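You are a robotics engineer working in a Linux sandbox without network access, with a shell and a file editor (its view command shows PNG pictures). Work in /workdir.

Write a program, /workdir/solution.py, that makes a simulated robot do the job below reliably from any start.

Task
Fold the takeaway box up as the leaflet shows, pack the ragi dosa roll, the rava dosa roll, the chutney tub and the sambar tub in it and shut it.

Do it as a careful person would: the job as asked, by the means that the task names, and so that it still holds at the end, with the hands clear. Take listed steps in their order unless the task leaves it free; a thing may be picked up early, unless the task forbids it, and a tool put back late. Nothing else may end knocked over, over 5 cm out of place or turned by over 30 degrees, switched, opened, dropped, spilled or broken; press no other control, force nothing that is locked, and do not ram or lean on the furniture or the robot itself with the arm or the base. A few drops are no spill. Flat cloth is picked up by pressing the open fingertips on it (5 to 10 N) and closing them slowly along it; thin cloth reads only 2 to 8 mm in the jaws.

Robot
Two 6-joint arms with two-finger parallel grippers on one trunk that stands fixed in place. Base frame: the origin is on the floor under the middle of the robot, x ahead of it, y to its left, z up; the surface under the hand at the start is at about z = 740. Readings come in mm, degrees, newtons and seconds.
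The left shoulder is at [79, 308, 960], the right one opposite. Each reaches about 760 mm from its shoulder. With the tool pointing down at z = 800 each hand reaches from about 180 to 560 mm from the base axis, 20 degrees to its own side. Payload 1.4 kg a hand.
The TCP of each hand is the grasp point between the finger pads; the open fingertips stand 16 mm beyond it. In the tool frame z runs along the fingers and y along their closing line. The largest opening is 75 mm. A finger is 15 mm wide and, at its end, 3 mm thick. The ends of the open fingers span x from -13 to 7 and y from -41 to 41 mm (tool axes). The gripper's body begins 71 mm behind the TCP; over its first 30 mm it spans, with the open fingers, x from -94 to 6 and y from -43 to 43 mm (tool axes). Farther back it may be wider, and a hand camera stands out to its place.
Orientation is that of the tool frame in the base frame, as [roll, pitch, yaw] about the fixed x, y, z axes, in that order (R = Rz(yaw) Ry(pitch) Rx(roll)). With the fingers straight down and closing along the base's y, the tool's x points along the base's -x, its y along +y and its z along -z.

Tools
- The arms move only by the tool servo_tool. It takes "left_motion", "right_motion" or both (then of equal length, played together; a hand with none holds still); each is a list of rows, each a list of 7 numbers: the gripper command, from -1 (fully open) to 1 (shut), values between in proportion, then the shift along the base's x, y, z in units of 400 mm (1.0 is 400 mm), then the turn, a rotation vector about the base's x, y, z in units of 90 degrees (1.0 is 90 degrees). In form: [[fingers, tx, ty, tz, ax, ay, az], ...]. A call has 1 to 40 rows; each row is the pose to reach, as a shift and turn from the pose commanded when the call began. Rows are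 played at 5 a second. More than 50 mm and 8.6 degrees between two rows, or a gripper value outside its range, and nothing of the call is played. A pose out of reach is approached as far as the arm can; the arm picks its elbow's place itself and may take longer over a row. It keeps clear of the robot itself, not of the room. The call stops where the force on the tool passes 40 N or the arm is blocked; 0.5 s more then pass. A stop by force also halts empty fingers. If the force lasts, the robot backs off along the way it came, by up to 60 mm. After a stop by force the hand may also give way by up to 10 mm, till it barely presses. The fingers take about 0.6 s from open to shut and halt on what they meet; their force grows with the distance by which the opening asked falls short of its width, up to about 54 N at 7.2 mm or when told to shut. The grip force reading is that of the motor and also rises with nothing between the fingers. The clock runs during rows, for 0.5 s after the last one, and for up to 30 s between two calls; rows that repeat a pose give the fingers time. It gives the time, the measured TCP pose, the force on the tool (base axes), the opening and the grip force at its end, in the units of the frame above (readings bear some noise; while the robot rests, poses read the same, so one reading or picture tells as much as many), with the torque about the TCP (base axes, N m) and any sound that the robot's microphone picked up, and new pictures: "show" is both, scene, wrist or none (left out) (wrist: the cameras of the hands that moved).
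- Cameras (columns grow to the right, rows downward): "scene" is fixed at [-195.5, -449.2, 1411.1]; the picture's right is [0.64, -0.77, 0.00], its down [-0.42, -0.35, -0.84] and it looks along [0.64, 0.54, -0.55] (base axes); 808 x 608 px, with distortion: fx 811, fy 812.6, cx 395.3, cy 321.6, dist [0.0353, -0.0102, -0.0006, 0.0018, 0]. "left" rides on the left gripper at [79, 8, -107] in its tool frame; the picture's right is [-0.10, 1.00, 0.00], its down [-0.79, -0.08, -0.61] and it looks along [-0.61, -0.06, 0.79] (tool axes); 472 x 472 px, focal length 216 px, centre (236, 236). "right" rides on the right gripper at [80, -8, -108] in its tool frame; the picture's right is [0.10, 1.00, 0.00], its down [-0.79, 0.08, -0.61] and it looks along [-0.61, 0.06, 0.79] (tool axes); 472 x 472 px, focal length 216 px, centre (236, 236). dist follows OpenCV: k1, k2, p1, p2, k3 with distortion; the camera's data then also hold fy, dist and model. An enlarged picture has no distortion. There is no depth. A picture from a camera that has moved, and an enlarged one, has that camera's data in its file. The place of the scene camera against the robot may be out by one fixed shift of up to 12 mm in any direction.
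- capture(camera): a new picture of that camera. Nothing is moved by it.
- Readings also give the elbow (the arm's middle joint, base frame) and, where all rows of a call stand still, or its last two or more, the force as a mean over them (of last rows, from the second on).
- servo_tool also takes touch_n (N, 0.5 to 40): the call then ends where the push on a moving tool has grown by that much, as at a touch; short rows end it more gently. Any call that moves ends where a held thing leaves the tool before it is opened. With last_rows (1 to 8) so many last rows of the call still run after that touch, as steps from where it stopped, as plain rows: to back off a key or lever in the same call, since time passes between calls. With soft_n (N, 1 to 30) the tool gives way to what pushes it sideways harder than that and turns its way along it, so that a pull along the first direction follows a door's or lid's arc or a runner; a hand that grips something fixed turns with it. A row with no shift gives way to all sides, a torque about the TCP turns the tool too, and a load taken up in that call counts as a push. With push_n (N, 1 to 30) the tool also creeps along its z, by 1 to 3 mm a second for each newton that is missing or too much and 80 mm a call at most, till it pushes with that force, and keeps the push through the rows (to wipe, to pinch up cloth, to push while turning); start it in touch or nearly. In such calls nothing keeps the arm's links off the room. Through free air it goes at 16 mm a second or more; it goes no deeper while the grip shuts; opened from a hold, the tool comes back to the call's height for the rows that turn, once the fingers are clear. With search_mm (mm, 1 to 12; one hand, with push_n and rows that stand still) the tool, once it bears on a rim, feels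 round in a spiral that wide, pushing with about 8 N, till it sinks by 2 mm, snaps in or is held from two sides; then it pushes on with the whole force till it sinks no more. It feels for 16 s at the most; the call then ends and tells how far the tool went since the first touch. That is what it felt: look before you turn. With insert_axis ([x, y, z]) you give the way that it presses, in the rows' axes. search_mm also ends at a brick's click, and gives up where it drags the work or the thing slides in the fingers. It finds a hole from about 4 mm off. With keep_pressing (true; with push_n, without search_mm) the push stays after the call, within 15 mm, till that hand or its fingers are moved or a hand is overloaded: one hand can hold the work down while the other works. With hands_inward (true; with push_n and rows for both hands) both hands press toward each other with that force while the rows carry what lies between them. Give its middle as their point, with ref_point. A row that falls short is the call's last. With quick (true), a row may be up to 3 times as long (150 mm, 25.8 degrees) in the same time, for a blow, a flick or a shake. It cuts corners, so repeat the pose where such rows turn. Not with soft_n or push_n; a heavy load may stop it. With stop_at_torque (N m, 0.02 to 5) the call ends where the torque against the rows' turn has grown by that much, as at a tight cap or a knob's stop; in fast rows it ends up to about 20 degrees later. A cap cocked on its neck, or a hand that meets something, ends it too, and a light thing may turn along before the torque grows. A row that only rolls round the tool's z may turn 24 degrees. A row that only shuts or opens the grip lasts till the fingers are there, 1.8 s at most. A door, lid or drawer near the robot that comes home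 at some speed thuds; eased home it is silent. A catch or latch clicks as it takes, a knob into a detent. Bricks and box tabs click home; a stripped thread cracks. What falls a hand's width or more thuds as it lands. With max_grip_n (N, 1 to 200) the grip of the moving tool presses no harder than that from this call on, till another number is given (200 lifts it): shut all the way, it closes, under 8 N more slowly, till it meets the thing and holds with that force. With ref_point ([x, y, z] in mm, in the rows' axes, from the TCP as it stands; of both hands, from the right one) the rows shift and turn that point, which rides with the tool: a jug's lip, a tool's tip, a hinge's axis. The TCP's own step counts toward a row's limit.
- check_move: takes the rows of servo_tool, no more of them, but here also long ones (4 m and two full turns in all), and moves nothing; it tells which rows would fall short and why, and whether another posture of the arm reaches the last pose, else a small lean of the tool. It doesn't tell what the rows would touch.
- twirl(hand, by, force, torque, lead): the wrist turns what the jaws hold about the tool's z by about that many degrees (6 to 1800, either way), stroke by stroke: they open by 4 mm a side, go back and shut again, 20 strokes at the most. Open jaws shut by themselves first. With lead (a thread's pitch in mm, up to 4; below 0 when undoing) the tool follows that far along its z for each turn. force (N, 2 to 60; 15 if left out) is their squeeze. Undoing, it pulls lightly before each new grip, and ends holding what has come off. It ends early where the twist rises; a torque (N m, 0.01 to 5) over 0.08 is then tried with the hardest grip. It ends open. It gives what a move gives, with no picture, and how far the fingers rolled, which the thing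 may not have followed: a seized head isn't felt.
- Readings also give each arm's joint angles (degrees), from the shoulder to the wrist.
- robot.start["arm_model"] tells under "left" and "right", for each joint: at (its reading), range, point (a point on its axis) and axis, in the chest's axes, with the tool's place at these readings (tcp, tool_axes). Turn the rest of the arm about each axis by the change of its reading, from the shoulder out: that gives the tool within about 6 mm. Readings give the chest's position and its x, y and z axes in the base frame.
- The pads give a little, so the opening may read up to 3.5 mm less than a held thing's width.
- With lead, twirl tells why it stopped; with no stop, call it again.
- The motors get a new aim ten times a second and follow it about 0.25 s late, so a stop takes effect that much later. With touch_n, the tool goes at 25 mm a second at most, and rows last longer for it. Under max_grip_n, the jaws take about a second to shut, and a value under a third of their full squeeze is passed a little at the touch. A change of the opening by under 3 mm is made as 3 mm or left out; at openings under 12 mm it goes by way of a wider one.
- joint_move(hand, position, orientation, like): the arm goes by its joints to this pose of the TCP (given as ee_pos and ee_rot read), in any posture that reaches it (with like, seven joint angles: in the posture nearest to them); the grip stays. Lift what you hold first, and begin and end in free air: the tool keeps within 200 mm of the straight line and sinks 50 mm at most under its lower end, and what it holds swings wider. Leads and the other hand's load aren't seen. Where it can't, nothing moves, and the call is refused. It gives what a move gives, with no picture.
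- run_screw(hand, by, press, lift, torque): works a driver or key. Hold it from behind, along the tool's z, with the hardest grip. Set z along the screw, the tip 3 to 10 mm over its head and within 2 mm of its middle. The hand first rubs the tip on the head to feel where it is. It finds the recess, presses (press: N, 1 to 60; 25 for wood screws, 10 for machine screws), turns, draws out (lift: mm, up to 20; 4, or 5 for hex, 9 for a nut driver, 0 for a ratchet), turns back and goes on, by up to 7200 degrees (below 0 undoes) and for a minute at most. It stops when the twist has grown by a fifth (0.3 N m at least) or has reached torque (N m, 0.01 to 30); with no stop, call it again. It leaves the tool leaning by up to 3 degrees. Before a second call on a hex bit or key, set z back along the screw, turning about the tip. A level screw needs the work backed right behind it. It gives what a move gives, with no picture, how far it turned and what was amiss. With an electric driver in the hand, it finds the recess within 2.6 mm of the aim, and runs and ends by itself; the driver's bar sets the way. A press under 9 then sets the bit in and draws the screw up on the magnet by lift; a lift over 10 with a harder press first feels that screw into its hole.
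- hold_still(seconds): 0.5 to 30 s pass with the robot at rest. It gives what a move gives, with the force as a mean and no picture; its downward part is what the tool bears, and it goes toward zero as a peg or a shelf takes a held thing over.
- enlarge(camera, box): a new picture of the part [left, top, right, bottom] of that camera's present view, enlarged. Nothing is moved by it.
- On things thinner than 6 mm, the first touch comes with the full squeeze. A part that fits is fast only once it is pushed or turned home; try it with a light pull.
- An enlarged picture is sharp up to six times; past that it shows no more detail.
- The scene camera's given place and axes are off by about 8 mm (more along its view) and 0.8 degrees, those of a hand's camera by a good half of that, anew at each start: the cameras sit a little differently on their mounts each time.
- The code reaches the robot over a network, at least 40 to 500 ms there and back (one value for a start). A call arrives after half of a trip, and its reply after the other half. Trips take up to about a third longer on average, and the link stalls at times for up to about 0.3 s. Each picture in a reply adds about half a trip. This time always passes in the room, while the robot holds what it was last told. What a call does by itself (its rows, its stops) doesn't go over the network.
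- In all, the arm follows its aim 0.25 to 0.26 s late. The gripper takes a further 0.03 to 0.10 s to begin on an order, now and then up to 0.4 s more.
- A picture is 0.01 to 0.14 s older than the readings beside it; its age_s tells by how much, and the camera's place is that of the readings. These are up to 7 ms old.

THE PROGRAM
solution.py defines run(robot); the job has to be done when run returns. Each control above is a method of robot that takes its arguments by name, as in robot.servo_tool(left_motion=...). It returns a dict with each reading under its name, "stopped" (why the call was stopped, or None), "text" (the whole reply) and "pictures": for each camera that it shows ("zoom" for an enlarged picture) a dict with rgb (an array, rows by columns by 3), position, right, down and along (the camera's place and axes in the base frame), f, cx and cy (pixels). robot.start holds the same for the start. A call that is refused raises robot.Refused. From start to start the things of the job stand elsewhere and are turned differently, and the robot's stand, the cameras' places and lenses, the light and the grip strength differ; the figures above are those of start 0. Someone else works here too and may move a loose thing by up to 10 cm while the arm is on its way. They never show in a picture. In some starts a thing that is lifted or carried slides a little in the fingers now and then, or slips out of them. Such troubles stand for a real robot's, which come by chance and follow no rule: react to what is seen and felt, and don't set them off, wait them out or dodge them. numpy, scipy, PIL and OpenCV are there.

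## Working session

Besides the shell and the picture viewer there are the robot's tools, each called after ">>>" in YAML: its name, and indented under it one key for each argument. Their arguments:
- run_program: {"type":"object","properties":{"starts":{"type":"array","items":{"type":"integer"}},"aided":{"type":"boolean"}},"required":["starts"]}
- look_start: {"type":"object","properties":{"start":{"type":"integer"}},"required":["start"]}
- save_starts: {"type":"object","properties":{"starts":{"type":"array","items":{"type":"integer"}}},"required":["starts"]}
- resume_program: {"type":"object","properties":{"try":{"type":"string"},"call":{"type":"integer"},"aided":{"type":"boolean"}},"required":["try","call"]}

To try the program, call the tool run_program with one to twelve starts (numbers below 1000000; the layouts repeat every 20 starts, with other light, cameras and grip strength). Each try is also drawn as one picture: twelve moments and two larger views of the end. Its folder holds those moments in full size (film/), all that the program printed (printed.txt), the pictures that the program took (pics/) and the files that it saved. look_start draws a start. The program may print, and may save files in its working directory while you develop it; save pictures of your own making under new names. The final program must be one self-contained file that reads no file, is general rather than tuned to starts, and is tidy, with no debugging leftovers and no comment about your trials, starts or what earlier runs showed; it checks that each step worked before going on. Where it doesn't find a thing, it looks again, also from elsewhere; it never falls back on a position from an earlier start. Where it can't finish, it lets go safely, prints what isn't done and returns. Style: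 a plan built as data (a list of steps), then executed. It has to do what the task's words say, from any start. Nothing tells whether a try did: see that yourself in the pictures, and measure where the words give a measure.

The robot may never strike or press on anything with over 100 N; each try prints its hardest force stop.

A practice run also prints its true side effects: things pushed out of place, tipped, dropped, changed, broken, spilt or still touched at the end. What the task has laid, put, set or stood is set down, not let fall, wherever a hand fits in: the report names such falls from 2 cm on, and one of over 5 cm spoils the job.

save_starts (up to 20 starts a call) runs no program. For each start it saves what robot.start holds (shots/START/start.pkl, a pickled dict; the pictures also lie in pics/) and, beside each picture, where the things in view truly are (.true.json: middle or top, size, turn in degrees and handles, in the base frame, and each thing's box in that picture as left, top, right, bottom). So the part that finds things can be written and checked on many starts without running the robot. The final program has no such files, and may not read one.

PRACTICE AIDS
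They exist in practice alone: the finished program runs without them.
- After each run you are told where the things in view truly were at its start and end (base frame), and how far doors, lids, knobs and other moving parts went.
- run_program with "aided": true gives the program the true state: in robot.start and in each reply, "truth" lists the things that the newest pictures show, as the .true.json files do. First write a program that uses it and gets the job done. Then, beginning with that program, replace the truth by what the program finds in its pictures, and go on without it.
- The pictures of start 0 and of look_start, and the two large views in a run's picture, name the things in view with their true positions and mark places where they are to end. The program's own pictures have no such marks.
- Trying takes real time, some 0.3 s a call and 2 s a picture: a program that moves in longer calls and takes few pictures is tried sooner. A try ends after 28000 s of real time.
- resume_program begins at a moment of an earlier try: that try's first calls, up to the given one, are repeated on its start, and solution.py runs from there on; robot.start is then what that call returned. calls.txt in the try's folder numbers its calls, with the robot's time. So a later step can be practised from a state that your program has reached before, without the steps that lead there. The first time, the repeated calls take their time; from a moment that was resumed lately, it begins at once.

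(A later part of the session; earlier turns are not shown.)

```bash
cd /workdir; cat ops.py; cat exp.py
```

```text
class Hold:
    def __init__(s,g,h,p,R,dn=19): s.g,s.h,s.p,s.R,s.dn=g,h,p,R,dn
    def down(s):
        g=s.g; g.go('',quiet=True,**{s.h:joints(g,s.h,s.p+UP*95,s.R,1)})
        g.go('',step=15,quiet=True,**{s.h:[(s.p+UP*6,)]}); g.go('',step=5,quiet=True,hold=1,**{s.h:[pressing(s.h,s.p,s.R,-8*UP)]})
        g.go('',step=8,quiet=True,**{s.h:[s.way(np.zeros(3))]})
    def way(s,F): return pressing(s.h,s.g.tip(s.h),s.R,-s.dn*UP-.6*np.array([F[0],F[1],0]))
    def off(s):
        g=s.g; g.go('',step=10,quiet=True,**{s.h:[(g.tip(s.h),s.R),(g.tip(s.h)+UP*15,)]})
def side(g,s,wh,v=-20,ln=8,Fn=13,M=.45):
    hh=other(wh); o,B=g.box(); U,V=B[:,0],B[:,1]; W=lambda u,v,z:o+B@np.array([u,v,z],float)
    name=('right' if s>0 else 'left')+' side'
    H,N=W(91.6*s,v,0),-s*U
    C=lambda r,a,z=0:H-N*r*cs(a)[0]+UP*(r*cs(a)[1]+z)
    T=lambda a:N*cs(a)[1]+UP*cs(a)[0]
    best=(-1e9,)
    for c in (1,-1):
        R=aim(lean(N,ln),c*V); Y=R[:,1]*np.sign(R[:,1]@N)
        work=[balls(wh,*pressing(wh,C(r,a)+Y*w/2,R,F),w) for r,a,w,F in ((62,0,75,0*N),(45,0,75,N*Fn),(45,45,75,N*Fn),(38,90,30,N*8),(42,135,30,T(135)*8),(42,175,30,-UP*8))]; m=min(b[2] for b in work)
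        if m>best[0]: best=(m,R,Y,work)
    m,R,Y,work=best; print('work margin',round(m))
    vs=np.sign((FOOT[hh]-o)@V)
    ho=Hold(g,hh,*pickhold(hh,[W(a*s,v+b*vs,2) for a,b in ((-10,20),(-25,20),(-10,45),(-25,45),(-40,20),(-40,45))],work,-20*UP-N*9)); ho.down()
    g.go('',quiet=True,**{wh:joints(g,wh,C(62,0,80)+Y*37.5,R,-1)})
    g.go('',step=15,quiet=True,**{wh:[(C(62,0,20)+Y*37.5,)]})
    g.go('',step=8,quiet=True,**{wh:[(C(62,0,-4)+Y*37.5,)]},hold=1)
    now=lambda:g.tip(wh)-g.pose(wh)[1][:,1]*np.sign(R[:,1]@N)*g.r[wh+'_width']/2
    z0=now()[2]-740; out=f'z0={z0:.1f}'
    def st(c,F,w=75):
        nonlocal out
        g.go('',step=8,quiet=True,**{wh:[(*pressing(wh,c+Y*w/2,R,F,c),grip(w))],hh:[ho.way(F)]}); t=now()-H; f=np.array(g.r[wh+'_wrist_force'])
        out+=f" |{-t@N:.0f},{t[2]-z0:.0f} F{-f@N:.0f},{f[2]:.0f} h{g.r[hh+'_wrist_force'][2]:.0f}:{g.T[name]['now']:.0f}"
        return now()
    flat=lambda p,z:np.array([p[0],p[1],740+z0+z])
    p=st(C(53,0,z0),N*3-UP*1.5)
    p=st(flat(p,0),N*Fn*.55-UP*3)
    p=st(flat(p,0),N*Fn-UP*4)
    a0=0
    for a in (6,14,23,33):
        p=st(flat(p,53*cs(a)[1])+N*53*(cs(a0)[0]-cs(a)[0]),N*Fn*(1+a/150)); a0=a
    g.go('',step=12,quiet=True,**{wh:[(p+Y*37.5,R),(C(68,12,z0)+Y*37.5,R),(C(66,0,z0+2)+Y*37.5,R)],hh:[ho.way(0*N)]})
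    print(out,(g.box()[0]-o)[:2],g.angles()); out=''
    p=st(C(52,0,z0+2),N*5); p=st(flat(p,2),N*Fn); a0=10
    for a in (25,40):
        p=st(flat(p,53*cs(a)[1]-10)+N*53*(cs(a0)[0]-cs(a)[0]),N*Fn); a0=a
    for x,z,F in ((22,26,N*11),(5,28,N*10),(-12,28,N*9-UP*3)): st(H-N*x+UP*(z+z0),F,50)
    print(out,(g.box()[0]-o)[:2]); out=''
    for a in (130,148): st(C(36,a,z0)+N*4*cs(a)[1],T(a)*9,30)
    print(out,(g.box()[0]-o)[:2])
    g.go('',step=12,quiet=True,**{wh:[(C(44,a,z0+3)+Y*15,R) for a in range(130,60,-20)]+[(C(60,80,10)+Y*15,)]})
    ho.off(); home(g,wh,hh); print('rest',g.angles(),(g.box()[0]-o)[:2])

def drag(g,goal,yaw,vs=(-30,220),f=8):
    o,B=g.box(); y0=g.T['takeaway box']['yaw']; dy=(yaw-y0+180)%360-180; goal=np.array([*goal,740.])
    P=[o+B@[0,v,3] for v in vs]; hs=('left','right') if P[0][1]>P[1][1] else ('right','left')
    at=lambda k,v:o+(goal-o)*k+rot(UP,y0+dy*k)@[0,v,3]
    Rs={h:max((aim(lean(p-FOOT[h],ln),[*cs(ca),0]) for ca in range(0,360,30) for ln in (0,15)),key=lambda R:min(balls(h,at(k,v)+UP*z,R,0)[2] for k in (0,1) for z in (0,40))) for h,v,p in zip(hs,vs,P)}
    g.go('',quiet=True,**{h:joints(g,h,p+UP*80,Rs[h],1) for h,p in zip(hs,P)})
    g.go('',quiet=True,step=10,hold=1,**{h:[(p+UP*3,),pressing(h,p,Rs[h],-f*UP)] for h,p in zip(hs,P)})
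    z={h:UP*(g.tip(h)[2]-743) for h in hs}; n=max(2,int(max(np.linalg.norm(at(1,v)-at(0,v)) for v in vs)/12))
    g.go('',quiet=True,step=12,hold=2,**{h:[pressing(h,at(k/n,v)+z[h],Rs[h],-f*UP+.7*f*unit(at(k/n,v)-at(k/n-.01,v))) for k in range(1,n+1)] for h,v in zip(hs,vs)})
    g.go('',quiet=True,step=10,**{h:[(g.tip(h),Rs[h]),(g.tip(h)+UP*20,)] for h in hs})
    home(g,*hs); print('dragged',g.box()[0][:2],g.T['takeaway box']['yaw'])
def wallballs(g,ss=(1,-1)):
    o,B=g.box(); P=[o+B@[s*94,v,52] for s in ss for v in range(-90,91,15)]+[o+B@[s*(94-r*cs(e)[1]),t*(93+r*cs(e)[0]),50] for s in ss for t in (1,-1) for e in (-40,70,90) for r in (20,40,58)]; return np.array(P),np.full(len(P),2.)
def ear(g,s,t,e0=0,z=27,r=40,goal=160,a=70):
    o,B=g.box(); U,V=B[:,0],B[:,1]; W=lambda u,v,z:o+B@np.array([u,v,z],float)
    sd='right' if s>0 else 'left'; name=sd+(' back' if t>0 else ' front')+' ear'
    H=W(s*92.6,t*93.2,z); N=-s*U; E=t*V; out=-N*38/np.tan(np.radians(a))
    D=lambda e:E*cs(e)[0]+N*cs(e)[1]
    opts=[]
    for wh in ('left','right'):
      for c in (1,-1):
        Re=lambda e:aim(-UP,c*D(e)); rr=r+4*c
        m=min(balls(wh,H+out+D(e0)*rr+UP*h,Re(e0),40)[2] for h in (0,40)); ways=[]
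        for e in range(e0,goal+1,10):
            b=balls(wh,H+D(e)*rr,Re(e),3)
            if b[2]<4: break
            ways.append((H+D(e)*rr,Re(e),1)); m=min(m,b[2]+10)
        if len(ways)>8: opts.append((min(m,20)+len(ways)*3+5*(np.sign((FOOT[wh]-o)@V)==t),m,wh,c,ways))
    _,m,wh,c,ways=max(opts,key=lambda x:x[0]); hh=other(wh); print(name,wh,c,'margin',round(m),'to',e0+10*len(ways)-10)
    p0,R0,_=ways[0]; work=[balls(wh,p,R,3) for p,R,_ in ways[::2]]+[balls(wh,p0+out,R0,40)]
    ho=Hold(g,hh,*pickhold(hh,[W(a*s,b*t,2) for a,b in ((0,-20),(-25,-20),(0,-50),(-30,-50),(-45,-60),(-40,30),(-40,70))],work,-15*UP,wallballs(g)),15); ho.down()
    g.go('',quiet=True,**{wh:joints(g,wh,p0+out+UP*45,R0,grip(40))+[(p0+out,R0)]})
    g.go('',quiet=True,hold=3,**{wh:[(p0+out*.5,R0,1)]}); out=f"w{g.r[wh+'_width']:.0f}"
    for i in range(0,len(ways),4):
        g.go('',quiet=True,step=12,**{wh:ways[i:i+4]}); out+=f" {g.T[name]['now']:.0f}/{g.T.get(sd+' side',{}).get('now',0):.0f}"
    print(out,'w',g.r[wh+'_width']); g.zoom(H,110)
    g.go('',quiet=True,**{wh:ways[:8:-1]}); p,R,_=ways[9] if len(ways)>9 else ways[-1]
    g.go('',quiet=True,step=12,hold=2,**{wh:[(p,R,grip(35)),(p+UP*5,),(p+UP*50,)]})
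    ho.off(); home(g,wh,hh); print('rest',g.angles(),(g.box()[0]-o)[:2])
def front(g,wh,ln=8,Fn=10):
    hh=other(wh); o,B=g.box(); U,V=B[:,0],B[:,1]; W=lambda u,v,z:o+B@np.array([u,v,z],float)
    H,N=W(0,-96.5,0),V
    C=lambda r,a,z=0:H-N*r*cs(a)[0]+UP*(r*cs(a)[1]+z)
    P=lambda x,z:H+N*x+UP*z
    c=max((1,-1),key=lambda c:balls(wh,C(80,0),aim(lean(N,8),c*U),75)[2]); Rl=lambda l:aim(lean(N,l),c*U); Yl=lambda l:N*cs(l)[0]+UP*cs(l)[1]
    R,Y=Rl(ln),Yl(ln)
    work=[balls(wh,P(x,z),Rl(l),w) for x,z,l,w in ((-60,5,8,75),(0,90,20,50),(35,55,20,50),(20,20,5,40))]
    ho=Hold(g,hh,*pickhold(hh,[W(a,b,2) for a,b in ((0,20),(0,35),(0,50))],work,-18*UP-N*7,wallballs(g)),18); ho.down()
    g.go('',quiet=True,**{wh:joints(g,wh,C(121,0,80)+Y*37.5,R,-1)})
    g.go('',step=15,quiet=True,**{wh:[(C(121,0,20)+Y*37.5,)]})
    g.go('',step=8,quiet=True,**{wh:[(C(121,0,-4)+Y*37.5,)]},hold=1)
    fing=lambda k:g.tip(wh)+k*g.pose(wh)[1][:,1]*np.sign(R[:,1]@N)*g.r[wh+'_width']/2
    z0=fing(-1)[2]-740; out=f'z0={z0:.1f}'
    def st(c,F,w=75,l=ln,k=-1,hold=0,nl=False):
        nonlocal out
        g.go('',step=8,quiet=True,hold=hold,**{wh:[(*pressing(wh,c-k*Yl(l)*w/2,Rl(l),F,c),grip(w))],hh:[ho.way(F)]}); t=fing(k)-H; f=np.array(g.r[wh+'_wrist_force']); T=g.T
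        out+=f" |{t@N:.0f},{t[2]-z0:.0f} F{-f@N:.0f},{f[2]:.0f}:{T['front wall']['now']:.0f}/{T['wall top']['now']:.0f}/{T['inner wall']['now']:.0f}"+(f" w{g.r[wh+'_width']:.0f} e{T['right front ear']['now']:.0f}" if nl else '')
        return fing(k)
    flat=lambda p,z:np.array([p[0],p[1],740+z0+z])
    p=st(C(111,0,z0),N*3-UP*1.5); p=st(flat(p,0),N*Fn*.6-UP*3); p=st(flat(p,0),N*Fn-UP*3); a0=0
    for a in (4,12,22,32,42):
        p=st(flat(p,111*cs(a)[1])+N*111*(cs(a0)[0]-cs(a)[0]),N*Fn*.9-UP*a/20); a0=a
    g.go('',step=12,quiet=True,**{wh:[(p+Y*37.5,R),(C(125,22,z0)+Y*37.5,R),(C(135,5,z0)+Y*37.5,R),(C(135,5,z0),Rl(35),1)],hh:[ho.way(0*N)]})
    print(out,(g.box()[0]-o)[:2],g.angles()); out=''
    for x,z,f in ((-104,5,3),(-96,16,7),(-80,14,7),(-60,7,8),(-52,10,11),(-47,22,11),(-36,34,11),(-20,42,10),(0,44,10)): st(P(x,z+z0),N*f,0,35,1)
    print(out); out=''; g.zoom(P(0,50),130)
    for x,z,w,f,d in ((2,62,0,8,-2),(14,82,0,8,0),(30,78,42,8,3),(37,67,48,7,5),(40,56,50,6,6)): st(P(x,z+z0),N*f-UP*d,w,35,1,nl=True)
    print(out); out=''; g.zoom(P(0,50),130)
    for x,z,w,l,f in ((38,41,43,25,6),(29,27,30,12,5),(18,19,19,0,3),(10,16,10,0,0),(5,16,0,0,0)): st(P(x,z+z0),N*5-UP*f,w,l,1,1,True)
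    print(out); out=''; g.zoom(P(0,50),130)
    g.go('',quiet=True,step=12,hold=2,**{wh:[(P(3,14),None,grip(40)),(P(3,20),),(P(3,90),)]})
    ho.off(); home(g,wh,hh); print('rest',g.angles(),(g.box()[0]-o)[:2])
def felt(g,h,at):
    q=ik(h,g.tip(h),g.pose(h)[1])[0]; tau=(ik(h,g.tip(h,1),g.cmd[h][1])[0]-q)*STIFF
    J=np.array([torques(h,q,at,e) for e in np.eye(3)]).T; w=1/np.array([1,1,1,.2,.2,.2])
    return np.linalg.lstsq(J*w[:,None],tau*w,rcond=None)[0]
class Fold:
    """plane coords: x inward from hinge, z up"""
    def __init__(s,g,wh,H,N,names,spots,extra=(),dn=18,obst=None):
        s.g,s.wh,s.H,s.N,s.names=g,wh,H,N,names; A=np.cross(N,UP); s.z0=0; s.out=''
        def work(c):
            s.A=c*A; return [balls(wh,*pressing(wh,s.P(x,z)+s.Y(l)*w/2,s.R(l),N*f),w) for x,z,l,w,f in ((-62,0,8,75,0),(-50,0,8,75,10),(0,45,8,50,7),(40,10,8,20,0),*extra)]
        c=max((1,-1),key=lambda c:min(b[2] for b in work(c))); wk=work(c); print('margin',round(min(b[2] for b in wk)))
        s.ho=Hold(g,other(wh),*pickhold(other(wh),spots,wk,-dn*UP-N*6,obst),dn); s.ho.down(); s.o=g.box()[0]
    def R(s,l): return aim(lean(s.N,l),s.A)
    def Y(s,l): return s.N*cs(l)[0]+UP*cs(l)[1]
    def P(s,x,z): return s.H+s.N*x+UP*(z+s.z0)
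    def fing(s,k=-1):
        y=s.g.pose(s.wh)[1][:,1]; return s.g.tip(s.wh)+k*y*np.sign(y@s.N)*s.g.r[s.wh+'_width']/2
    def xz(s,k=-1): t=s.fing(k)-s.H; return np.array([t@s.N,t[2]-s.z0])
    def F(s,k=-1): f=felt(s.g,s.wh,s.fing(k)); return np.array([f@s.N,f[2]])
    def put(s,x,z,f=(0,0),w=75,l=8,k=-1,hold=0,step=8,say=True):
        g=s.g; c=s.P(x,z); F=s.N*f[0]+UP*f[1]
        g.go('',step=step,quiet=True,hold=hold,**{s.wh:[(*pressing(s.wh,c-k*s.Y(l)*w/2,s.R(l),F,c),grip(w))],s.ho.h:[s.ho.way(F)]})
        if say: s.out+=" |%.0f,%.0f F%.0f,%.0f:"%(*s.xz(k),*s.F(k))+'/'.join(f"{g.T[n]['now']:.0f}" for n in s.names)
    def track(s,x,z,w=75,l=8,k=-1,lo=(-3,-12),hi=(12,8),**kw):
        f=np.clip(s.F(k),lo,hi); s.put(x+.6*f[0],z,f,w,l,k,**kw)
    def say(s): print(s.out,(s.g.box()[0]-s.o)[:2]); s.out=''
    def land(s,x,l=8):
        g=s.g; g.go('',quiet=True,**{s.wh:joints(g,s.wh,s.P(x,90)+s.Y(l)*37.5,s.R(l),-1)})
        s.put(x,20,step=15,say=False); s.put(x,-4,hold=1,say=False); s.z0=s.xz()[1]
    def lift(s,r,Fn,angs):
        s.put(-r,0,(3,-1.5)); s.put(s.xz()[0],0,(Fn*.6,-2.5)); s.put(s.xz()[0],0,(Fn,-3)); a0=0
        for a in angs: s.put(s.xz()[0]+r*(cs(a0)[0]-cs(a)[0]),r*cs(a)[1],(Fn,0)); a0=a
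    def done(s):
        s.ho.off(); home(s.g,s.wh,s.ho.h); print('rest',s.g.angles(),(s.g.box()[0]-s.o)[:2])
def frame(g):
    o,B=g.box(); return B[:,0],B[:,1],lambda u,v,z=0:o+B@np.array([u,v,z],float)
FW=('front wall','wall top','inner wall')
def prefold(g,wh):
    U,V,W=frame(g); f=Fold(g,wh,W(0,-153),V,FW,[W(a,b,2) for a,b in ((0,-10),(0,10),(0,30))],obst=wallballs(g))
    f.land(-64); f.lift(54.5,8,(5,15,28,42,55))
    f.put(f.xz()[0]+10,58,(7,0)); f.put(f.xz()[0]+11,68,(6,-1)); f.say()
    x,z=f.xz(); f.put(x-8,z); f.put(-66,30); f.put(-72,8,w=0,l=35,step=15); f.put(-48,5,w=0,l=35); f.say()
    for x,z in ((-42,9),(-35,14),(-26,19),(-16,24),(-5,28),(7,30)): f.track(x,z,0,35,hi=(8,4))
    f.say()
    for x,z,l in ((18,29,25),(28,24,15),(36,16,8),(41,8,8),(42,5,8)): f.track(x,z,0,l,hi=(8,4))
    f.say(); g.zoom(f.H,110)
    for x,z in ((36,25),(22,42),(0,50),(-20,50),(-30,90)): f.put(x,z,w=0,step=14,say=False)
    f.done()
def rollover(g,wh):
    U,V,W=frame(g); f=Fold(g,wh,W(0,-96.5),V,FW+('right front ear',),[W(a,b,2) for a,b in ((0,30),(0,45),(0,60))],extra=((0,40,25,75,0),),obst=wallballs(g))
    f.land(-70); f.put(-52,2,(5,0)); f.put(f.xz()[0],2,(12,0)); a0=5
    for a in (14,24,36): f.put(f.xz()[0]+55*(cs(a0)[0]-cs(a)[0]),55*cs(a)[1]-2,(12,0)); a0=a
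    f.say(); x,z=f.xz(); f.put(x-8,z); f.put(-64,12); f.put(-62,2,l=28); f.put(-44,3,(2,0),l=28); f.say()
    for a in (28,45,60,75,85): f.track(-42*cs(a)[0]-1.5,42*cs(a)[1],l=min(a,47),hi=(14,5))
    f.track(-3,42,l=47,hi=(14,5)); f.say(); g.zoom(f.P(0,40),110)
    for xi,zi,zo in ((40,84,42),(36,70,42),(34,58,40),(33,46,36),(28,37,33),(20,31,30),(12,29,29),(7,29,29),(2,29,29)):
        w=np.hypot(xi+1.5,zi-zo); l=np.degrees(np.arctan2(zi-zo,xi+1.5))
        f.track(-1.5,zo,w,l,lo=(0,-12),hi=(16,3),hold=1); f.out+=f" w{g.r[wh+'_width']:.0f}"
    f.say(); g.zoom(f.P(0,40),110)
    f.put(-1.5,29,w=9,l=0); f.put(-16,29,w=40,l=0); f.put(-16,90,w=40,l=0); f.say(); f.done()

def side2(g,s,wh,v,obst=None):
    U,V,W=frame(g); sd='right' if s>0 else 'left'; vs=np.sign((FOOT[other(wh)]-W(0,0))@V)
    f=Fold(g,wh,W(91.6*s,v),-s*U,(sd+' side',),[W(a*s,v+b*vs,2) for a,b in ((0,30),(0,45),(-12,45),(0,60))],dn=22,obst=obst)
    f.land(-62); f.lift(53,13,(6,14,23,33)); f.say()
    x,z=f.xz(); f.put(x-4,z,say=False); f.put(-67,14,say=False); f.put(-66,2,say=False); f.put(-52,2,(5,0)); f.put(f.xz()[0],2,(13,0)); a0=10
    for a in (25,40): f.put(f.xz()[0]+53*(cs(a0)[0]-cs(a)[0]),53*cs(a)[1]-10,(13,0)); a0=a
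    for a in (55,75,95,112,126): f.track(-44*cs(a)[0]-1.5,44*cs(a)[1],75 if a<80 else 40,lo=(0,-4),hi=(9,2))
    f.say()
    for x,z in ((36,33),(43,26),(46,18),(46,13),(46,13)): f.track(x,z,25,lo=(2,-20),hi=(4,0))
    f.say()
    for a in (150,125,105,88): f.put(-45*cs(a)[0]-3,45*cs(a)[1]+2,w=25,step=9,say=False)
    f.put(-12,46,w=45,say=False); f.put(-12,80,w=45,step=20,say=False); f.done()
def drag1(g,h,goal,yaw,v=30,f=14):
    o,B=g.box(); y0=g.T['takeaway box']['yaw']; dy=(yaw-y0+180)%360-180; goal=np.array([*goal,740.])
    at=lambda k:o+(goal-o)*k+rot(UP,y0+dy*k)@[0,v,3]
    R0=max((aim(-UP,[*cs(ca),0]) for ca in range(0,360,15)),key=lambda R:min(balls(h,at(k)+UP*z,rot(UP,dy*k)@R,75)[2] for k in (0,1) for z in (0,60)))
    g.go('',quiet=True,**{h:joints(g,h,at(0)+UP*80,R0,-1)})
    g.go('',quiet=True,step=12,hold=1,**{h:[(at(0)+UP*3,),pressing(h,at(0),R0,-f*UP)]})
    z=UP*(g.tip(h)[2]-743); n=max(2,int(np.linalg.norm(at(1)-at(0))/12),int(abs(dy)/4)); d=unit(at(1)-at(0))
    g.go('',quiet=True,step=12,hold=1,**{h:[pressing(h,at(k/n)+z,rot(UP,dy*k/n)@R0,-f*UP+.5*f*d) for k in range(1,n+1)]})
    print('drag',g.tip(h)-at(1),g.box()[0]-goal,g.T['takeaway box']['yaw']-yaw,felt(g,h,g.tip(h)))
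    g.go('',quiet=True,step=10,**{h:[(g.tip(h),g.pose(h)[1]),(g.tip(h)+UP*20,)]}); home(g,h); print('dragged',g.box()[0][:2],g.T['takeaway box']['yaw'])

def shift(g,h,s,goal,yaw,v=0,a=85):
    o,B=g.box(); y0=g.T['takeaway box']['yaw']; dy=(yaw-y0+180)%360-180; goal=np.array([*goal,740.])
< truncated lines 211-281 >
...35,75,0),(0,22,0,20,0)))
    g.go('',quiet=True,**{wh:joints(g,wh,f.P(-135,60),f.R(50),1)}); f.put(-135,15,w=0,l=50,step=15,say=False); f.put(-135,-3,w=0,l=50,hold=1); f.z0=f.xz()[1]-2
    f.put(-130,4,w=0,l=50,say=False)
    back=tilt(g,other(wh),1,-30,22); print(g.T['inner wall']['centre'],g.T['front wall']['centre'])
    f.put(-100,4,w=0,l=50); f.put(-92,10,w=0,l=50); f.put(-85,18,w=0,l=50); back(); f.say()
    f.hold([W(a,b,2) for a,b in ((0,20),(0,35),(0,50))],18,wallballs(g))
    for x,z,l in ((-74,22,50),(-60,22,50),(-46,24,50),(-38,29,47),(-28,36,43),(-17,41,38),(-8,45,35),(-3,48,35)): f.track(x,z,0,l,lo=(2,-2),hi=(9,6))
    f.say(); g.shot('right')
    for x,z,w,l in ((-4,64,0,35),(5,82,20,35),(15,83,52,35),(25,78,52,35),(33,68,52,33),(37,57,52,30),(36,45,50,26),(31,35,43,21)): f.track(x,z,w,l,1,lo=(0,-9),hi=(4,1))
    f.say()
    for w,l,z in ((36,14,22),(31,4,22),(30,0,16),(30,0,11),(30,0,11)):
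        f.track(-1.5,z,w,l,lo=(7,-22),hi=(9,-4),hold=1); f.out+=f" w{g.r[wh+'_width']:.0f}"
    f.say(); g.shot('right')
    for w in (22,14,0,0): f.put(-1.5,f.xz()[1],(8,-3),w=w,l=0,hold=2); f.out+=f" w{g.r[wh+'_width']:.0f} g{g.r[wh+'_finger_force']:.0f}"
    f.say(); g.shot('right')
    f.put(-1.5,f.xz()[1],(5,0),w=20,l=0,hold=3); f.say(); g.shot('right')
def turn(P,R,H,A,a):
    Q=rot(A,a); return H+Q@(P-H),Q@R
def lidpose(g,a=None,b=None):
    U,V,W=frame(g); a=g.T['back wall']['now'] if a is None else a; b=g.T['lid']['now'] if b is None else b
    d=lambda t:V*cs(t)[0]+UP*cs(t)[1]
    return W(0,96.5,1.5)+53.1*d(a),d(a+b),d(a+b+90)
def gripfront(g,h):
    U,V,W=frame(g); p=W(0,-93.2,25)
    R=max((aim(-UP,c*U) for c in (1,-1)),key=lambda R:balls(h,p,R,30)[2])
    g.go('',quiet=True,**{h:joints(g,h,p+UP*60,R,grip(40))+[(p,)]}); g.go('',quiet=True,hold=3,**{h:[(p,R,1)]}); return p,R
def back(g,wh):
    U,V,W=frame(g); hh=other(wh); p,R=gripfront(g,hh); H=W(0,-98,0)
    f=Fold2(g,wh,W(0,96.5),-V,('back wall','lid','lid flap'),((-300,5,55,0,0),(-160,160,55,0,2),(0,225,55,0,3),(100,190,40,0,3)))
    g.go('',quiet=True,**{wh:joints(g,wh,f.P(-305,60),f.R(55),1)}); f.put(-305,6,w=0,l=55,step=15,say=False)
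    g.go('tilt',hold=1,**{hh:[turn(p,R,H,U,8)]}); print(g.T.get('lid flap',{}).get('centre'))
    f.put(-250,8,w=0,l=55,step=15); f.put(-235,40,w=0,l=55,step=15)
    g.go('',quiet=True,hold=1,**{hh:[(p,R),pressing(hh,p,R,-8*UP)]})
    for a in (20,35,50,65,80,90,100,110,120): f.put(-225*cs(a)[0]-2,225*cs(a)[1],w=0,l=55 if a<100 else 45,step=25); f.out+=f" t{g.T['takeaway box']['tilt']}"
    f.say(); g.zoom(f.P(0,100),250)
    for a in (100,80,65,50): f.put(-225*cs(a)[0]-2,225*cs(a)[1],w=0,l=55,step=25)
    f.put(-260,150,w=0,l=55,step=25); f.say(); g.zoom(f.P(0,100),250); g.shot(hh); print(g.angles())
def lidpose(g):
    U,V,W=frame(g); t=g.T['lid']; H=np.array(t['pivot']); e=unit(np.array(t['centre'])-H); e=unit(e-U*(e@U)); return H,e,np.cross(U,e)
def lidang(g):
    U,V,W=frame(g); H,e,n=lidpose(g); d=H-W(0,96.5,1.5); a=np.degrees(np.arctan2(d[2],d@V)); return f"a{a:.0f} b{g.T['lid']['now']:.0f}"
def wing(g,wh,s,goal=160,r=30,dep=140):
    U,V,W=frame(g); H,e,n=lidpose(g); name=('right' if s>0 else 'left')+' lid wing'; H=H+s*87*U+e*dep
    D=lambda c:s*U*cs(c)[0]+n*cs(c)[1]
    opts=[]
    for k in (1,-1):
        ways=[(H+D(c)*(r+3*k),aim(-e,k*D(c)),1) for c in [*range(0,goal,10),goal]]
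        m=[balls(wh,p,R,3)[2] for p,R,_ in ways]; opts.append((min(m),k,ways,np.round(m[::4])))
    print([(o[1],o[3]) for o in opts]); _,k,ways,_=max(opts,key=lambda o:o[0]); p0,R0,_=ways[0]
    g.go('',quiet=True,**{wh:joints(g,wh,p0+e*60,R0,grip(60))+[(p0,R0)]}); g.go('',quiet=True,hold=3,**{wh:[ways[0]]}); out=f"w{g.r[wh+'_width']:.0f}"
    for i in range(0,len(ways),3):
        g.go('',quiet=True,step=12,**{wh:ways[i:i+3]}); out+=f" {g.T[name]['now']:.0f}({lidang(g)} y{g.T['takeaway box']['yaw']:.0f} w{g.r[wh+'_width']:.0f})"
    g.zoom(H,150)
    g.go('',quiet=True,**{wh:ways[:9:-1]}); p,R,_=ways[10]
    g.go('',quiet=True,step=12,hold=2,**{wh:[(p,R,grip(35)),(p+e*5,),(p+e*70,)]}); print(out,'rest',g.angles(),lidang(g))
def crease(g,wh,H,N,L,name,spots,obst=None):
    f=Fold(g,wh,H,N,(name,),spots,dn=22,obst=obst); k=L/53; r=L-9
    f.land(-L-9); f.lift(L,13,(6,14,23,31)); f.say()
    x,z=f.xz(); f.put(x-4,z,say=False); f.put(-L-14,14,say=False); f.put(-L-13,2,say=False); f.put(-L+1,2,(5,0)); f.put(f.xz()[0],2,(13,0)); a0=10
    for a in (25,40): f.put(f.xz()[0]+L*(cs(a0)[0]-cs(a)[0]),L*cs(a)[1]-10*k,(13,0)); a0=a
    for a in (55,75,95,112,126): f.track(-r*cs(a)[0]-1.5,r*cs(a)[1],75 if a<80 else 40,lo=(0,-4),hi=(11,2))
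    f.say()
    for x,z in ((36,33),(43,26),(46,18),(46,13),(46,13)): f.track(x*r/44,z*r/44,25,lo=(2,-20),hi=(4,0))
    f.say()
    for a in (150,125,105,88): f.put(-r*cs(a)[0]-3,r*cs(a)[1]+2,w=25,step=9,say=False)
    f.put(-12,r+2,w=45,say=False); f.put(-12,80,w=45,step=20,say=False); f.done()
def carry(g,h,goal,yaw):
    o,B=g.box(); y0=g.T['takeaway box']['yaw']; dy=(yaw-y0+180)%360-180; goal=np.array([*goal,740.]); p,R0=gripfront(g,h)
    at=lambda k:o+(goal-o)*k+rot(UP,dy*k)@(p-o); n=max(2,int(np.linalg.norm(at(1)-at(0))/12),int(abs(dy)/4))
    g.go('',quiet=True,step=12,hold=1,**{h:[(at(k/n)+UP*1,rot(UP,dy*k/n)@R0) for k in range(1,n+1)]})
    g.go('',quiet=True,step=15,hold=1,**{h:[(None,None,grip(35)),(at(1)+UP*3,),(at(1)+UP*60,)]}); home(g,h); print('carried',g.box()[0][:2],g.T['takeaway box']['yaw'],g.angles())
def trayballs(g,wings=()):
    U,V,W=frame(g); P=[W(s*92,v,52) for s in (1,-1) for v in range(-90,91,15)]+[W(u,t*93,52) for t in (1,-1) for u in range(-90,91,15)]+[W(s*86,v,46) for s in wings for v in range(195,320,15)]
    return np.array(P),np.full(len(P),2.)
def hook(g,wh,H,N,L,name,T,spots,obst,edge,slide):
    """T: horizontal pointing direction of the tool; slide: from where the tip comes in"""
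    U,V,W=frame(g); hh=other(wh); r=L-11
    A=max((np.cross(T,UP)*c for c in (1,-1)),key=lambda A:balls(wh,H-N*r+UP*8,aim(lean(T,55),A),0)[2])
    Rl=lambda l:aim(lean(T,l),A); P=lambda x,z:H+N*x+UP*z
    way=[]
    for a,l in ((25,55),(40,53),(55,50),(70,47),(85,44),(100,41),(115,38),(130,35),(145,35),(158,35),(168,35),(168,35)):
        d=-N*cs(a)[0]+UP*cs(a)[1]; n=N*cs(a)[1]+UP*cs(a)[0]; R=Rl(l)
        S=np.array([[x,y,-z] for x,y,z in ((7,3,0),(7,-3,0),(-8,3,0),(-8,-3,0),(7,8,22),(7,-8,22),(-20,8,22),(-20,-8,22))])@R.T
        if edge: S=S[:4] if a>50 else S
        c=S[np.argmax(S@n)]; c=c-np.cross(N,UP)*(c@np.cross(N,UP))
        way.append((a,H+UP*1.5+d*r-n*1.5-c,R,n))
    wk=[balls(wh,*pressing(wh,p,R,n*13),0) for a,p,R,n in way[::2]]+[balls(wh,p,R,0) for a,p,R,n in way[::2]]; out=f'{name} m{min(b[2] for b in wk):.0f}'
    p0=P(-r+(8 if edge else 0),5); R=Rl(55)
    g.go('',quiet=True,**{wh:joints(g,wh,p0+slide+UP*60,R,1)+[(p0+slide+UP*15,),(p0+slide,)]})
    p,R0=gripfront(g,hh); g.go('',quiet=True,hold=1,**{hh:[turn(p,R0,W(0,-98),U,6)]})
    g.go('',quiet=True,step=15,**{wh:[(p0,)]})
    g.go('',quiet=True,hold=1,**{hh:[turn(p,R0,W(0,-98),U,2),(None,None,grip(35)),(p+UP*5,R0),(p+UP*70,)]})
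    o=g.box()[0]; ho=Hold(g,hh,*pickhold(hh,spots,wk,-18*UP-N*6,obst),18); ho.down()
    for a,p,R,n in way:
        f=felt(g,wh,g.tip(wh)); F=n*np.clip(f@n,8,16 if a<160 else 20)
        g.go('',quiet=True,step=10,**{wh:[pressing(wh,p+.5*F*[1,1,.5],R,F)],hh:[ho.way(F)]}); t=g.tip(wh)-H
        out+=f" |{a}: {t@N:.0f},{t[2]:.0f} F{felt(g,wh,g.tip(wh))@n:.0f}:{g.T[name]['now']:.0f}"
    g.shot(hh)
    for (a,p,R,n),F in zip(way[-3:3:-1],(8,6,4,2,0,0)): g.go('',quiet=True,step=10,**{wh:[pressing(wh,p,R,n*F)],hh:[ho.way(n*F)]})
    g.go('',quiet=True,step=12,**{wh:[(p-N*12,R),(p-N*12+UP*60,)]})
    ho.off(); home(g,wh,hh); print(out,'rest',g.angles(),(g.box()[0]-o)[:2])
def back2(g,wh):
    U,V,W=frame(g); hh=other(wh); p,R=gripfront(g,hh); H=W(0,-98,0)
    f=Fold2(g,wh,W(0,96.5),-V,('lid',),((-300,5,55,0,0),(-160,160,55,0,2),(0,225,55,0,3),(0,50,40,0,10)))
    g.go('',quiet=True,**{wh:joints(g,wh,f.P(-305,60),f.R(55),1)}); f.put(-305,12,w=0,l=55,step=15,say=False)
    g.go('',quiet=True,hold=1,**{hh:[turn(p,R,H,U,8)]})
    f.put(-250,14,w=0,l=55,step=15,say=False); f.put(-235,45,w=0,l=55,step=15,say=False)
    g.go('',quiet=True,hold=1,**{hh:[(p,R),pressing(hh,p,R,-8*UP)]})
    for a in (20,35,50,65,80): f.put(-215*cs(a)[0]-2,215*cs(a)[1],(2,0),w=0,l=55,step=25); f.out+=' '+lidang(g)
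    for x,z in ((-100,170),(-135,110),(-115,55)): f.put(x,z,w=0,l=55,step=25,say=False)
    f.say()
    for x,z in ((-85,48),(-68,48),(-52,50),(-36,52),(-20,52),(-8,50),(0,48),(2,48)): f.track(x,z,0,50,lo=(0,-3),hi=(14,5)); f.out+=f" {lidang(g)} t{g.T['takeaway box']['tilt']}"
    f.say()
    for x,z in ((-15,48),(-35,44),(-70,44),(-130,60),(-160,120)): f.put(x,z,w=0,l=50,step=15,say=False)
    home(g,wh); print('rest',lidang(g),g.angles()); return p,R
def swing(g,h,goal,yaw):
    o,B=g.box(); y0=g.T['takeaway box']['yaw']; dy=(yaw-y0+180)%360-180; goal=np.array([*goal,740.]); p,R0=g.tip(h),g.pose(h)[1]
    at=lambda k:o+(goal-o)*k+rot(UP,dy*k)@(p-o); n=max(2,int(np.linalg.norm(at(1)-at(0))/12),int(abs(dy)/4))
    print('swing',[round(balls(h,at(k),rot(UP,dy*k)@R0,9)[2]) for k in (0,.3,.6,1)])
    g.go('',quiet=True,step=20,hold=1,**{h:[(at(k/n)+UP*1,rot(UP,dy*k/n)@R0) for k in range(1,n+1)]}); print('swung',g.box()[0][:2],g.T['takeaway box']['yaw'],lidang(g))
def gripfront(g,h,c=None,u=0):
    U,V,W=frame(g); p=W(u,-93.2,25)
    R=max((aim(-UP,c*U) for c in ((1,-1) if c is None else (c,))),key=lambda R:min(balls(h,p,R,30)[2],balls(h,np.array([257,0,765.]),rot(UP,270-g.T['takeaway box']['yaw'])@R,30)[2]))
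    g.go('',quiet=True,**{h:joints(g,h,p+UP*60,R,grip(40))+[(p,)]}); g.go('',quiet=True,hold=3,**{h:[(p,R,1)]}); return p,R
def letgo(g,h):
    p,R=g.tip(h),g.pose(h)[1]; g.go('',quiet=True,hold=1,**{h:[(p,R,grip(35)),(p+UP*2,),(p+UP*70,)]}); home(g,h)
def wing2(g,wh,s,goal=155,r=32,dep=143,psi=30):
    U,V,W=frame(g); H,e,n=lidpose(g); name=('right' if s>0 else 'left')+' lid wing'; H=H+s*87*U+e*dep
    D=lambda c:s*U*cs(c)[0]+n*cs(c)[1]
    ways=[(H+D(c)*r,aim(-e*cs(psi)[0]-D(c)*cs(psi)[1],D(c)),1) for c in [*range(0,goal,10),goal]]
    print([round(balls(wh,p,R,3)[2]) for p,R,_ in ways[::2]]); p0,R0,_=ways[0]
    g.go('',quiet=True,**{wh:joints(g,wh,p0-R0[:,2]*70,R0,grip(60))+[(p0,R0)]}); g.go('',quiet=True,hold=3,**{wh:[ways[0]]}); out=f"w{g.r[wh+'_width']:.0f}"
    for i in range(0,len(ways),3):
        g.go('',quiet=True,step=12,**{wh:ways[i:i+3]}); out+=f" {g.T[name]['now']:.0f}({lidang(g)} y{g.T['takeaway box']['yaw']:.0f} w{g.r[wh+'_width']:.0f} f{g.T['lid flap']['now']:.0f})"
    g.zoom(H,200)
    g.go('',quiet=True,**{wh:ways[:9:-1]}); p,R,_=ways[10]
    g.go('',quiet=True,step=12,hold=2,**{wh:[(p,R,grip(35)),(p-R[:,2]*5,),(p-R[:,2]*70,)]}); g.go('',quiet=True,**{wh:joints(g,wh,*HOME[wh])}); print(out,'rest',g.angles(),lidang(g))
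def back3(g,wh):
    U,V,W=frame(g); hh=other(wh); p,R=gripfront(g,hh,1); H=W(0,-98,0)
    f=Fold2(g,wh,W(0,96.5),-V,('lid',),((-300,5,55,0,0),(-160,160,55,0,2),(0,225,55,0,3),(90,170,45,0,3)))
    g.go('',quiet=True,**{wh:joints(g,wh,f.P(-305,60),f.R(55),1)}); f.put(-305,12,w=0,l=55,step=15,say=False)
    g.go('',quiet=True,hold=1,**{hh:[turn(p,R,H,U,8)]})
    f.put(-250,14,w=0,l=55,step=15,say=False); f.put(-235,45,w=0,l=55,step=15,say=False)
    g.go('',quiet=True,hold=1,**{hh:[(p,R),pressing(hh,p,R,-8*UP)]})
    for a in (20,35,50,62,74,86,98,110,120): r=215-a*.35; f.put(-r*cs(a)[0]-2,r*cs(a)[1],(2,0),w=0,l=55 if a<90 else 45,step=25); f.out+=' '+lidang(g)
    f.say()
    for a in (100,80,60,45): f.put(-190*cs(a)[0]-2,190*cs(a)[1],w=0,l=55,step=25,say=False)
    f.put(-230,140,w=0,l=55,step=25,say=False); g.shot(hh); print('rest',lidang(g),g.angles())
def flap(g,wh,goal=150,low=15):
    U,V,W=frame(g); H,e,n=lidpose(g); H1=W(0,96.5,1.5); P=H+e*183.2; el=np.degrees(np.arctan2(e[2],e@V)); d=lambda t:V*cs(t)[0]+UP*cs(t)[1]
    rho=np.linalg.norm(P-H1); pa=np.degrees(np.arctan2((P-H1)[2],(P-H1)@V))
    c=max((1,-1),key=lambda c:balls(wh,P,aim(-UP,c*U),3)[2])
    def at(E,f):
        k=(E-low)/(el-low); return H1+d(low+(pa-low)*k)*(235+(rho-235)*k)+d(E+f)*16,aim(-d(E+f),c*U),1
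    ways=[at(el+(low-el)*min(1,f/goal*1.3),f) for f in range(0,goal+1,10)]; print([round(balls(wh,p,R,3)[2]) for p,R,_ in ways[::2]]); p0,R0,_=ways[0]
    g.go('',quiet=True,**{wh:[(p0+e*75-n*60,),(p0+e*75,R0,grip(60)),(p0,R0)]}); g.go('',quiet=True,hold=3,**{wh:[ways[0]]}); out=f"w{g.r[wh+'_width']:.0f}"
    for i in range(0,len(ways),3):
        g.go('',quiet=True,step=15,**{wh:ways[i:i+3]}); out+=f" {g.T['lid flap']['now']:.0f}({lidang(g)} w{g.r[wh+'_width']:.0f})"
    back=[at(low+(el-8-low)*k,goal-(goal-92)*min(1,1.4*k)) for k in (.2,.4,.6,.8,1)]
    g.go('',quiet=True,step=15,**{wh:back}); p,R,_=back[-1]
    g.go('',quiet=True,step=12,hold=2,**{wh:[(p,R,grip(35)),(p-R[:,2]*5,),(p-R[:,2]*55,),(p-R[:,2]*55+UP*60,)]}); g.go('',quiet=True,**{wh:joints(g,wh,HOME[wh][0]+UP*100,HOME[wh][1])}); print(out,'rest',g.angles(),lidang(g))
def gripside(g,h,s,c,v=-30):
    U,V,W=frame(g); p=W(s*91.6,v,25); R=aim(-UP,c*V)
    g.go('',quiet=True,**{h:joints(g,h,p+UP*60,R,grip(40))+[(p,)]}); g.go('',quiet=True,hold=3,**{h:[(p,R,1)]})
def wings(g,goal=100,r=22,dep=120,psi=55):
    U,V,W=frame(g); H,e,n=lidpose(g); ways={}
    for h in ('left','right'):
        s=np.sign((FOOT[h]-H)@U); Hh=H+s*87*U+e*dep; D=lambda c:s*U*cs(c)[0]+n*cs(c)[1]
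        k=max((1,-1),key=lambda k:min(balls(h,Hh+D(c)*r,aim(-e*cs(psi)[0]-D(c)*cs(psi)[1],k*D(c)),3)[2] for c in (0,50,goal)))
        ways[h]=[(Hh+D(c)*r,aim(-e*cs(psi)[0]-D(c)*cs(psi)[1],k*D(c)),1) for c in range(0,goal+1,10)]
        print(k,[round(balls(h,p,R,3)[2]) for p,R,_ in ways[h][::2]])
    print('gap',[round(gap(balls('left',a[0],a[1],3),balls('right',b[0],b[1],3))) for a,b in zip(ways['left'][::2],ways['right'][::2])])
    g.go('',quiet=True,**{h:joints(g,h,w[0][0]-w[0][1][:,2]*70,w[0][1],grip(60))+[w[0][:2]] for h,w in ways.items()})
    g.go('',quiet=True,hold=3,**{h:[w[0]] for h,w in ways.items()}); out=f"w{g.r['left_width']:.0f},{g.r['right_width']:.0f}"
    for i in range(0,goal//10+1,3):
        g.go('',quiet=True,step=12,**{h:w[i:i+3] for h,w in ways.items()}); out+=f" {g.T['left lid wing']['now']:.0f}/{g.T['right lid wing']['now']:.0f}({lidang(g)} w{g.r['left_width']:.0f})"
    g.zoom(H,200); g.go('',quiet=True,**{h:w[:4:-1] for h,w in ways.items()})
    g.go('',quiet=True,step=12,hold=2,**{h:[(w[5][0],w[5][1],grip(35)),(w[5][0]-w[5][1][:,2]*5,),(w[5][0]-w[5][1][:,2]*70,)] for h,w in ways.items()})
    g.go('',quiet=True,**{h:joints(g,h,*HOME[h]) for h in ways}); print(out,'rest',g.angles(),lidang(g),g.box()[0],g.T['takeaway box']['yaw'])
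def run(robot):
    g=Rig(robot); g.shot('right'); g.shot('left')
    ear2(g,-1,1,79); back3(g,'right'); flap(g,'right'); letgo(g,'left')
    gripside(g,'left',-1,-1); swing(g,'left',(345,0),270); letgo(g,'left'); g.shot('left'); wings(g)
```

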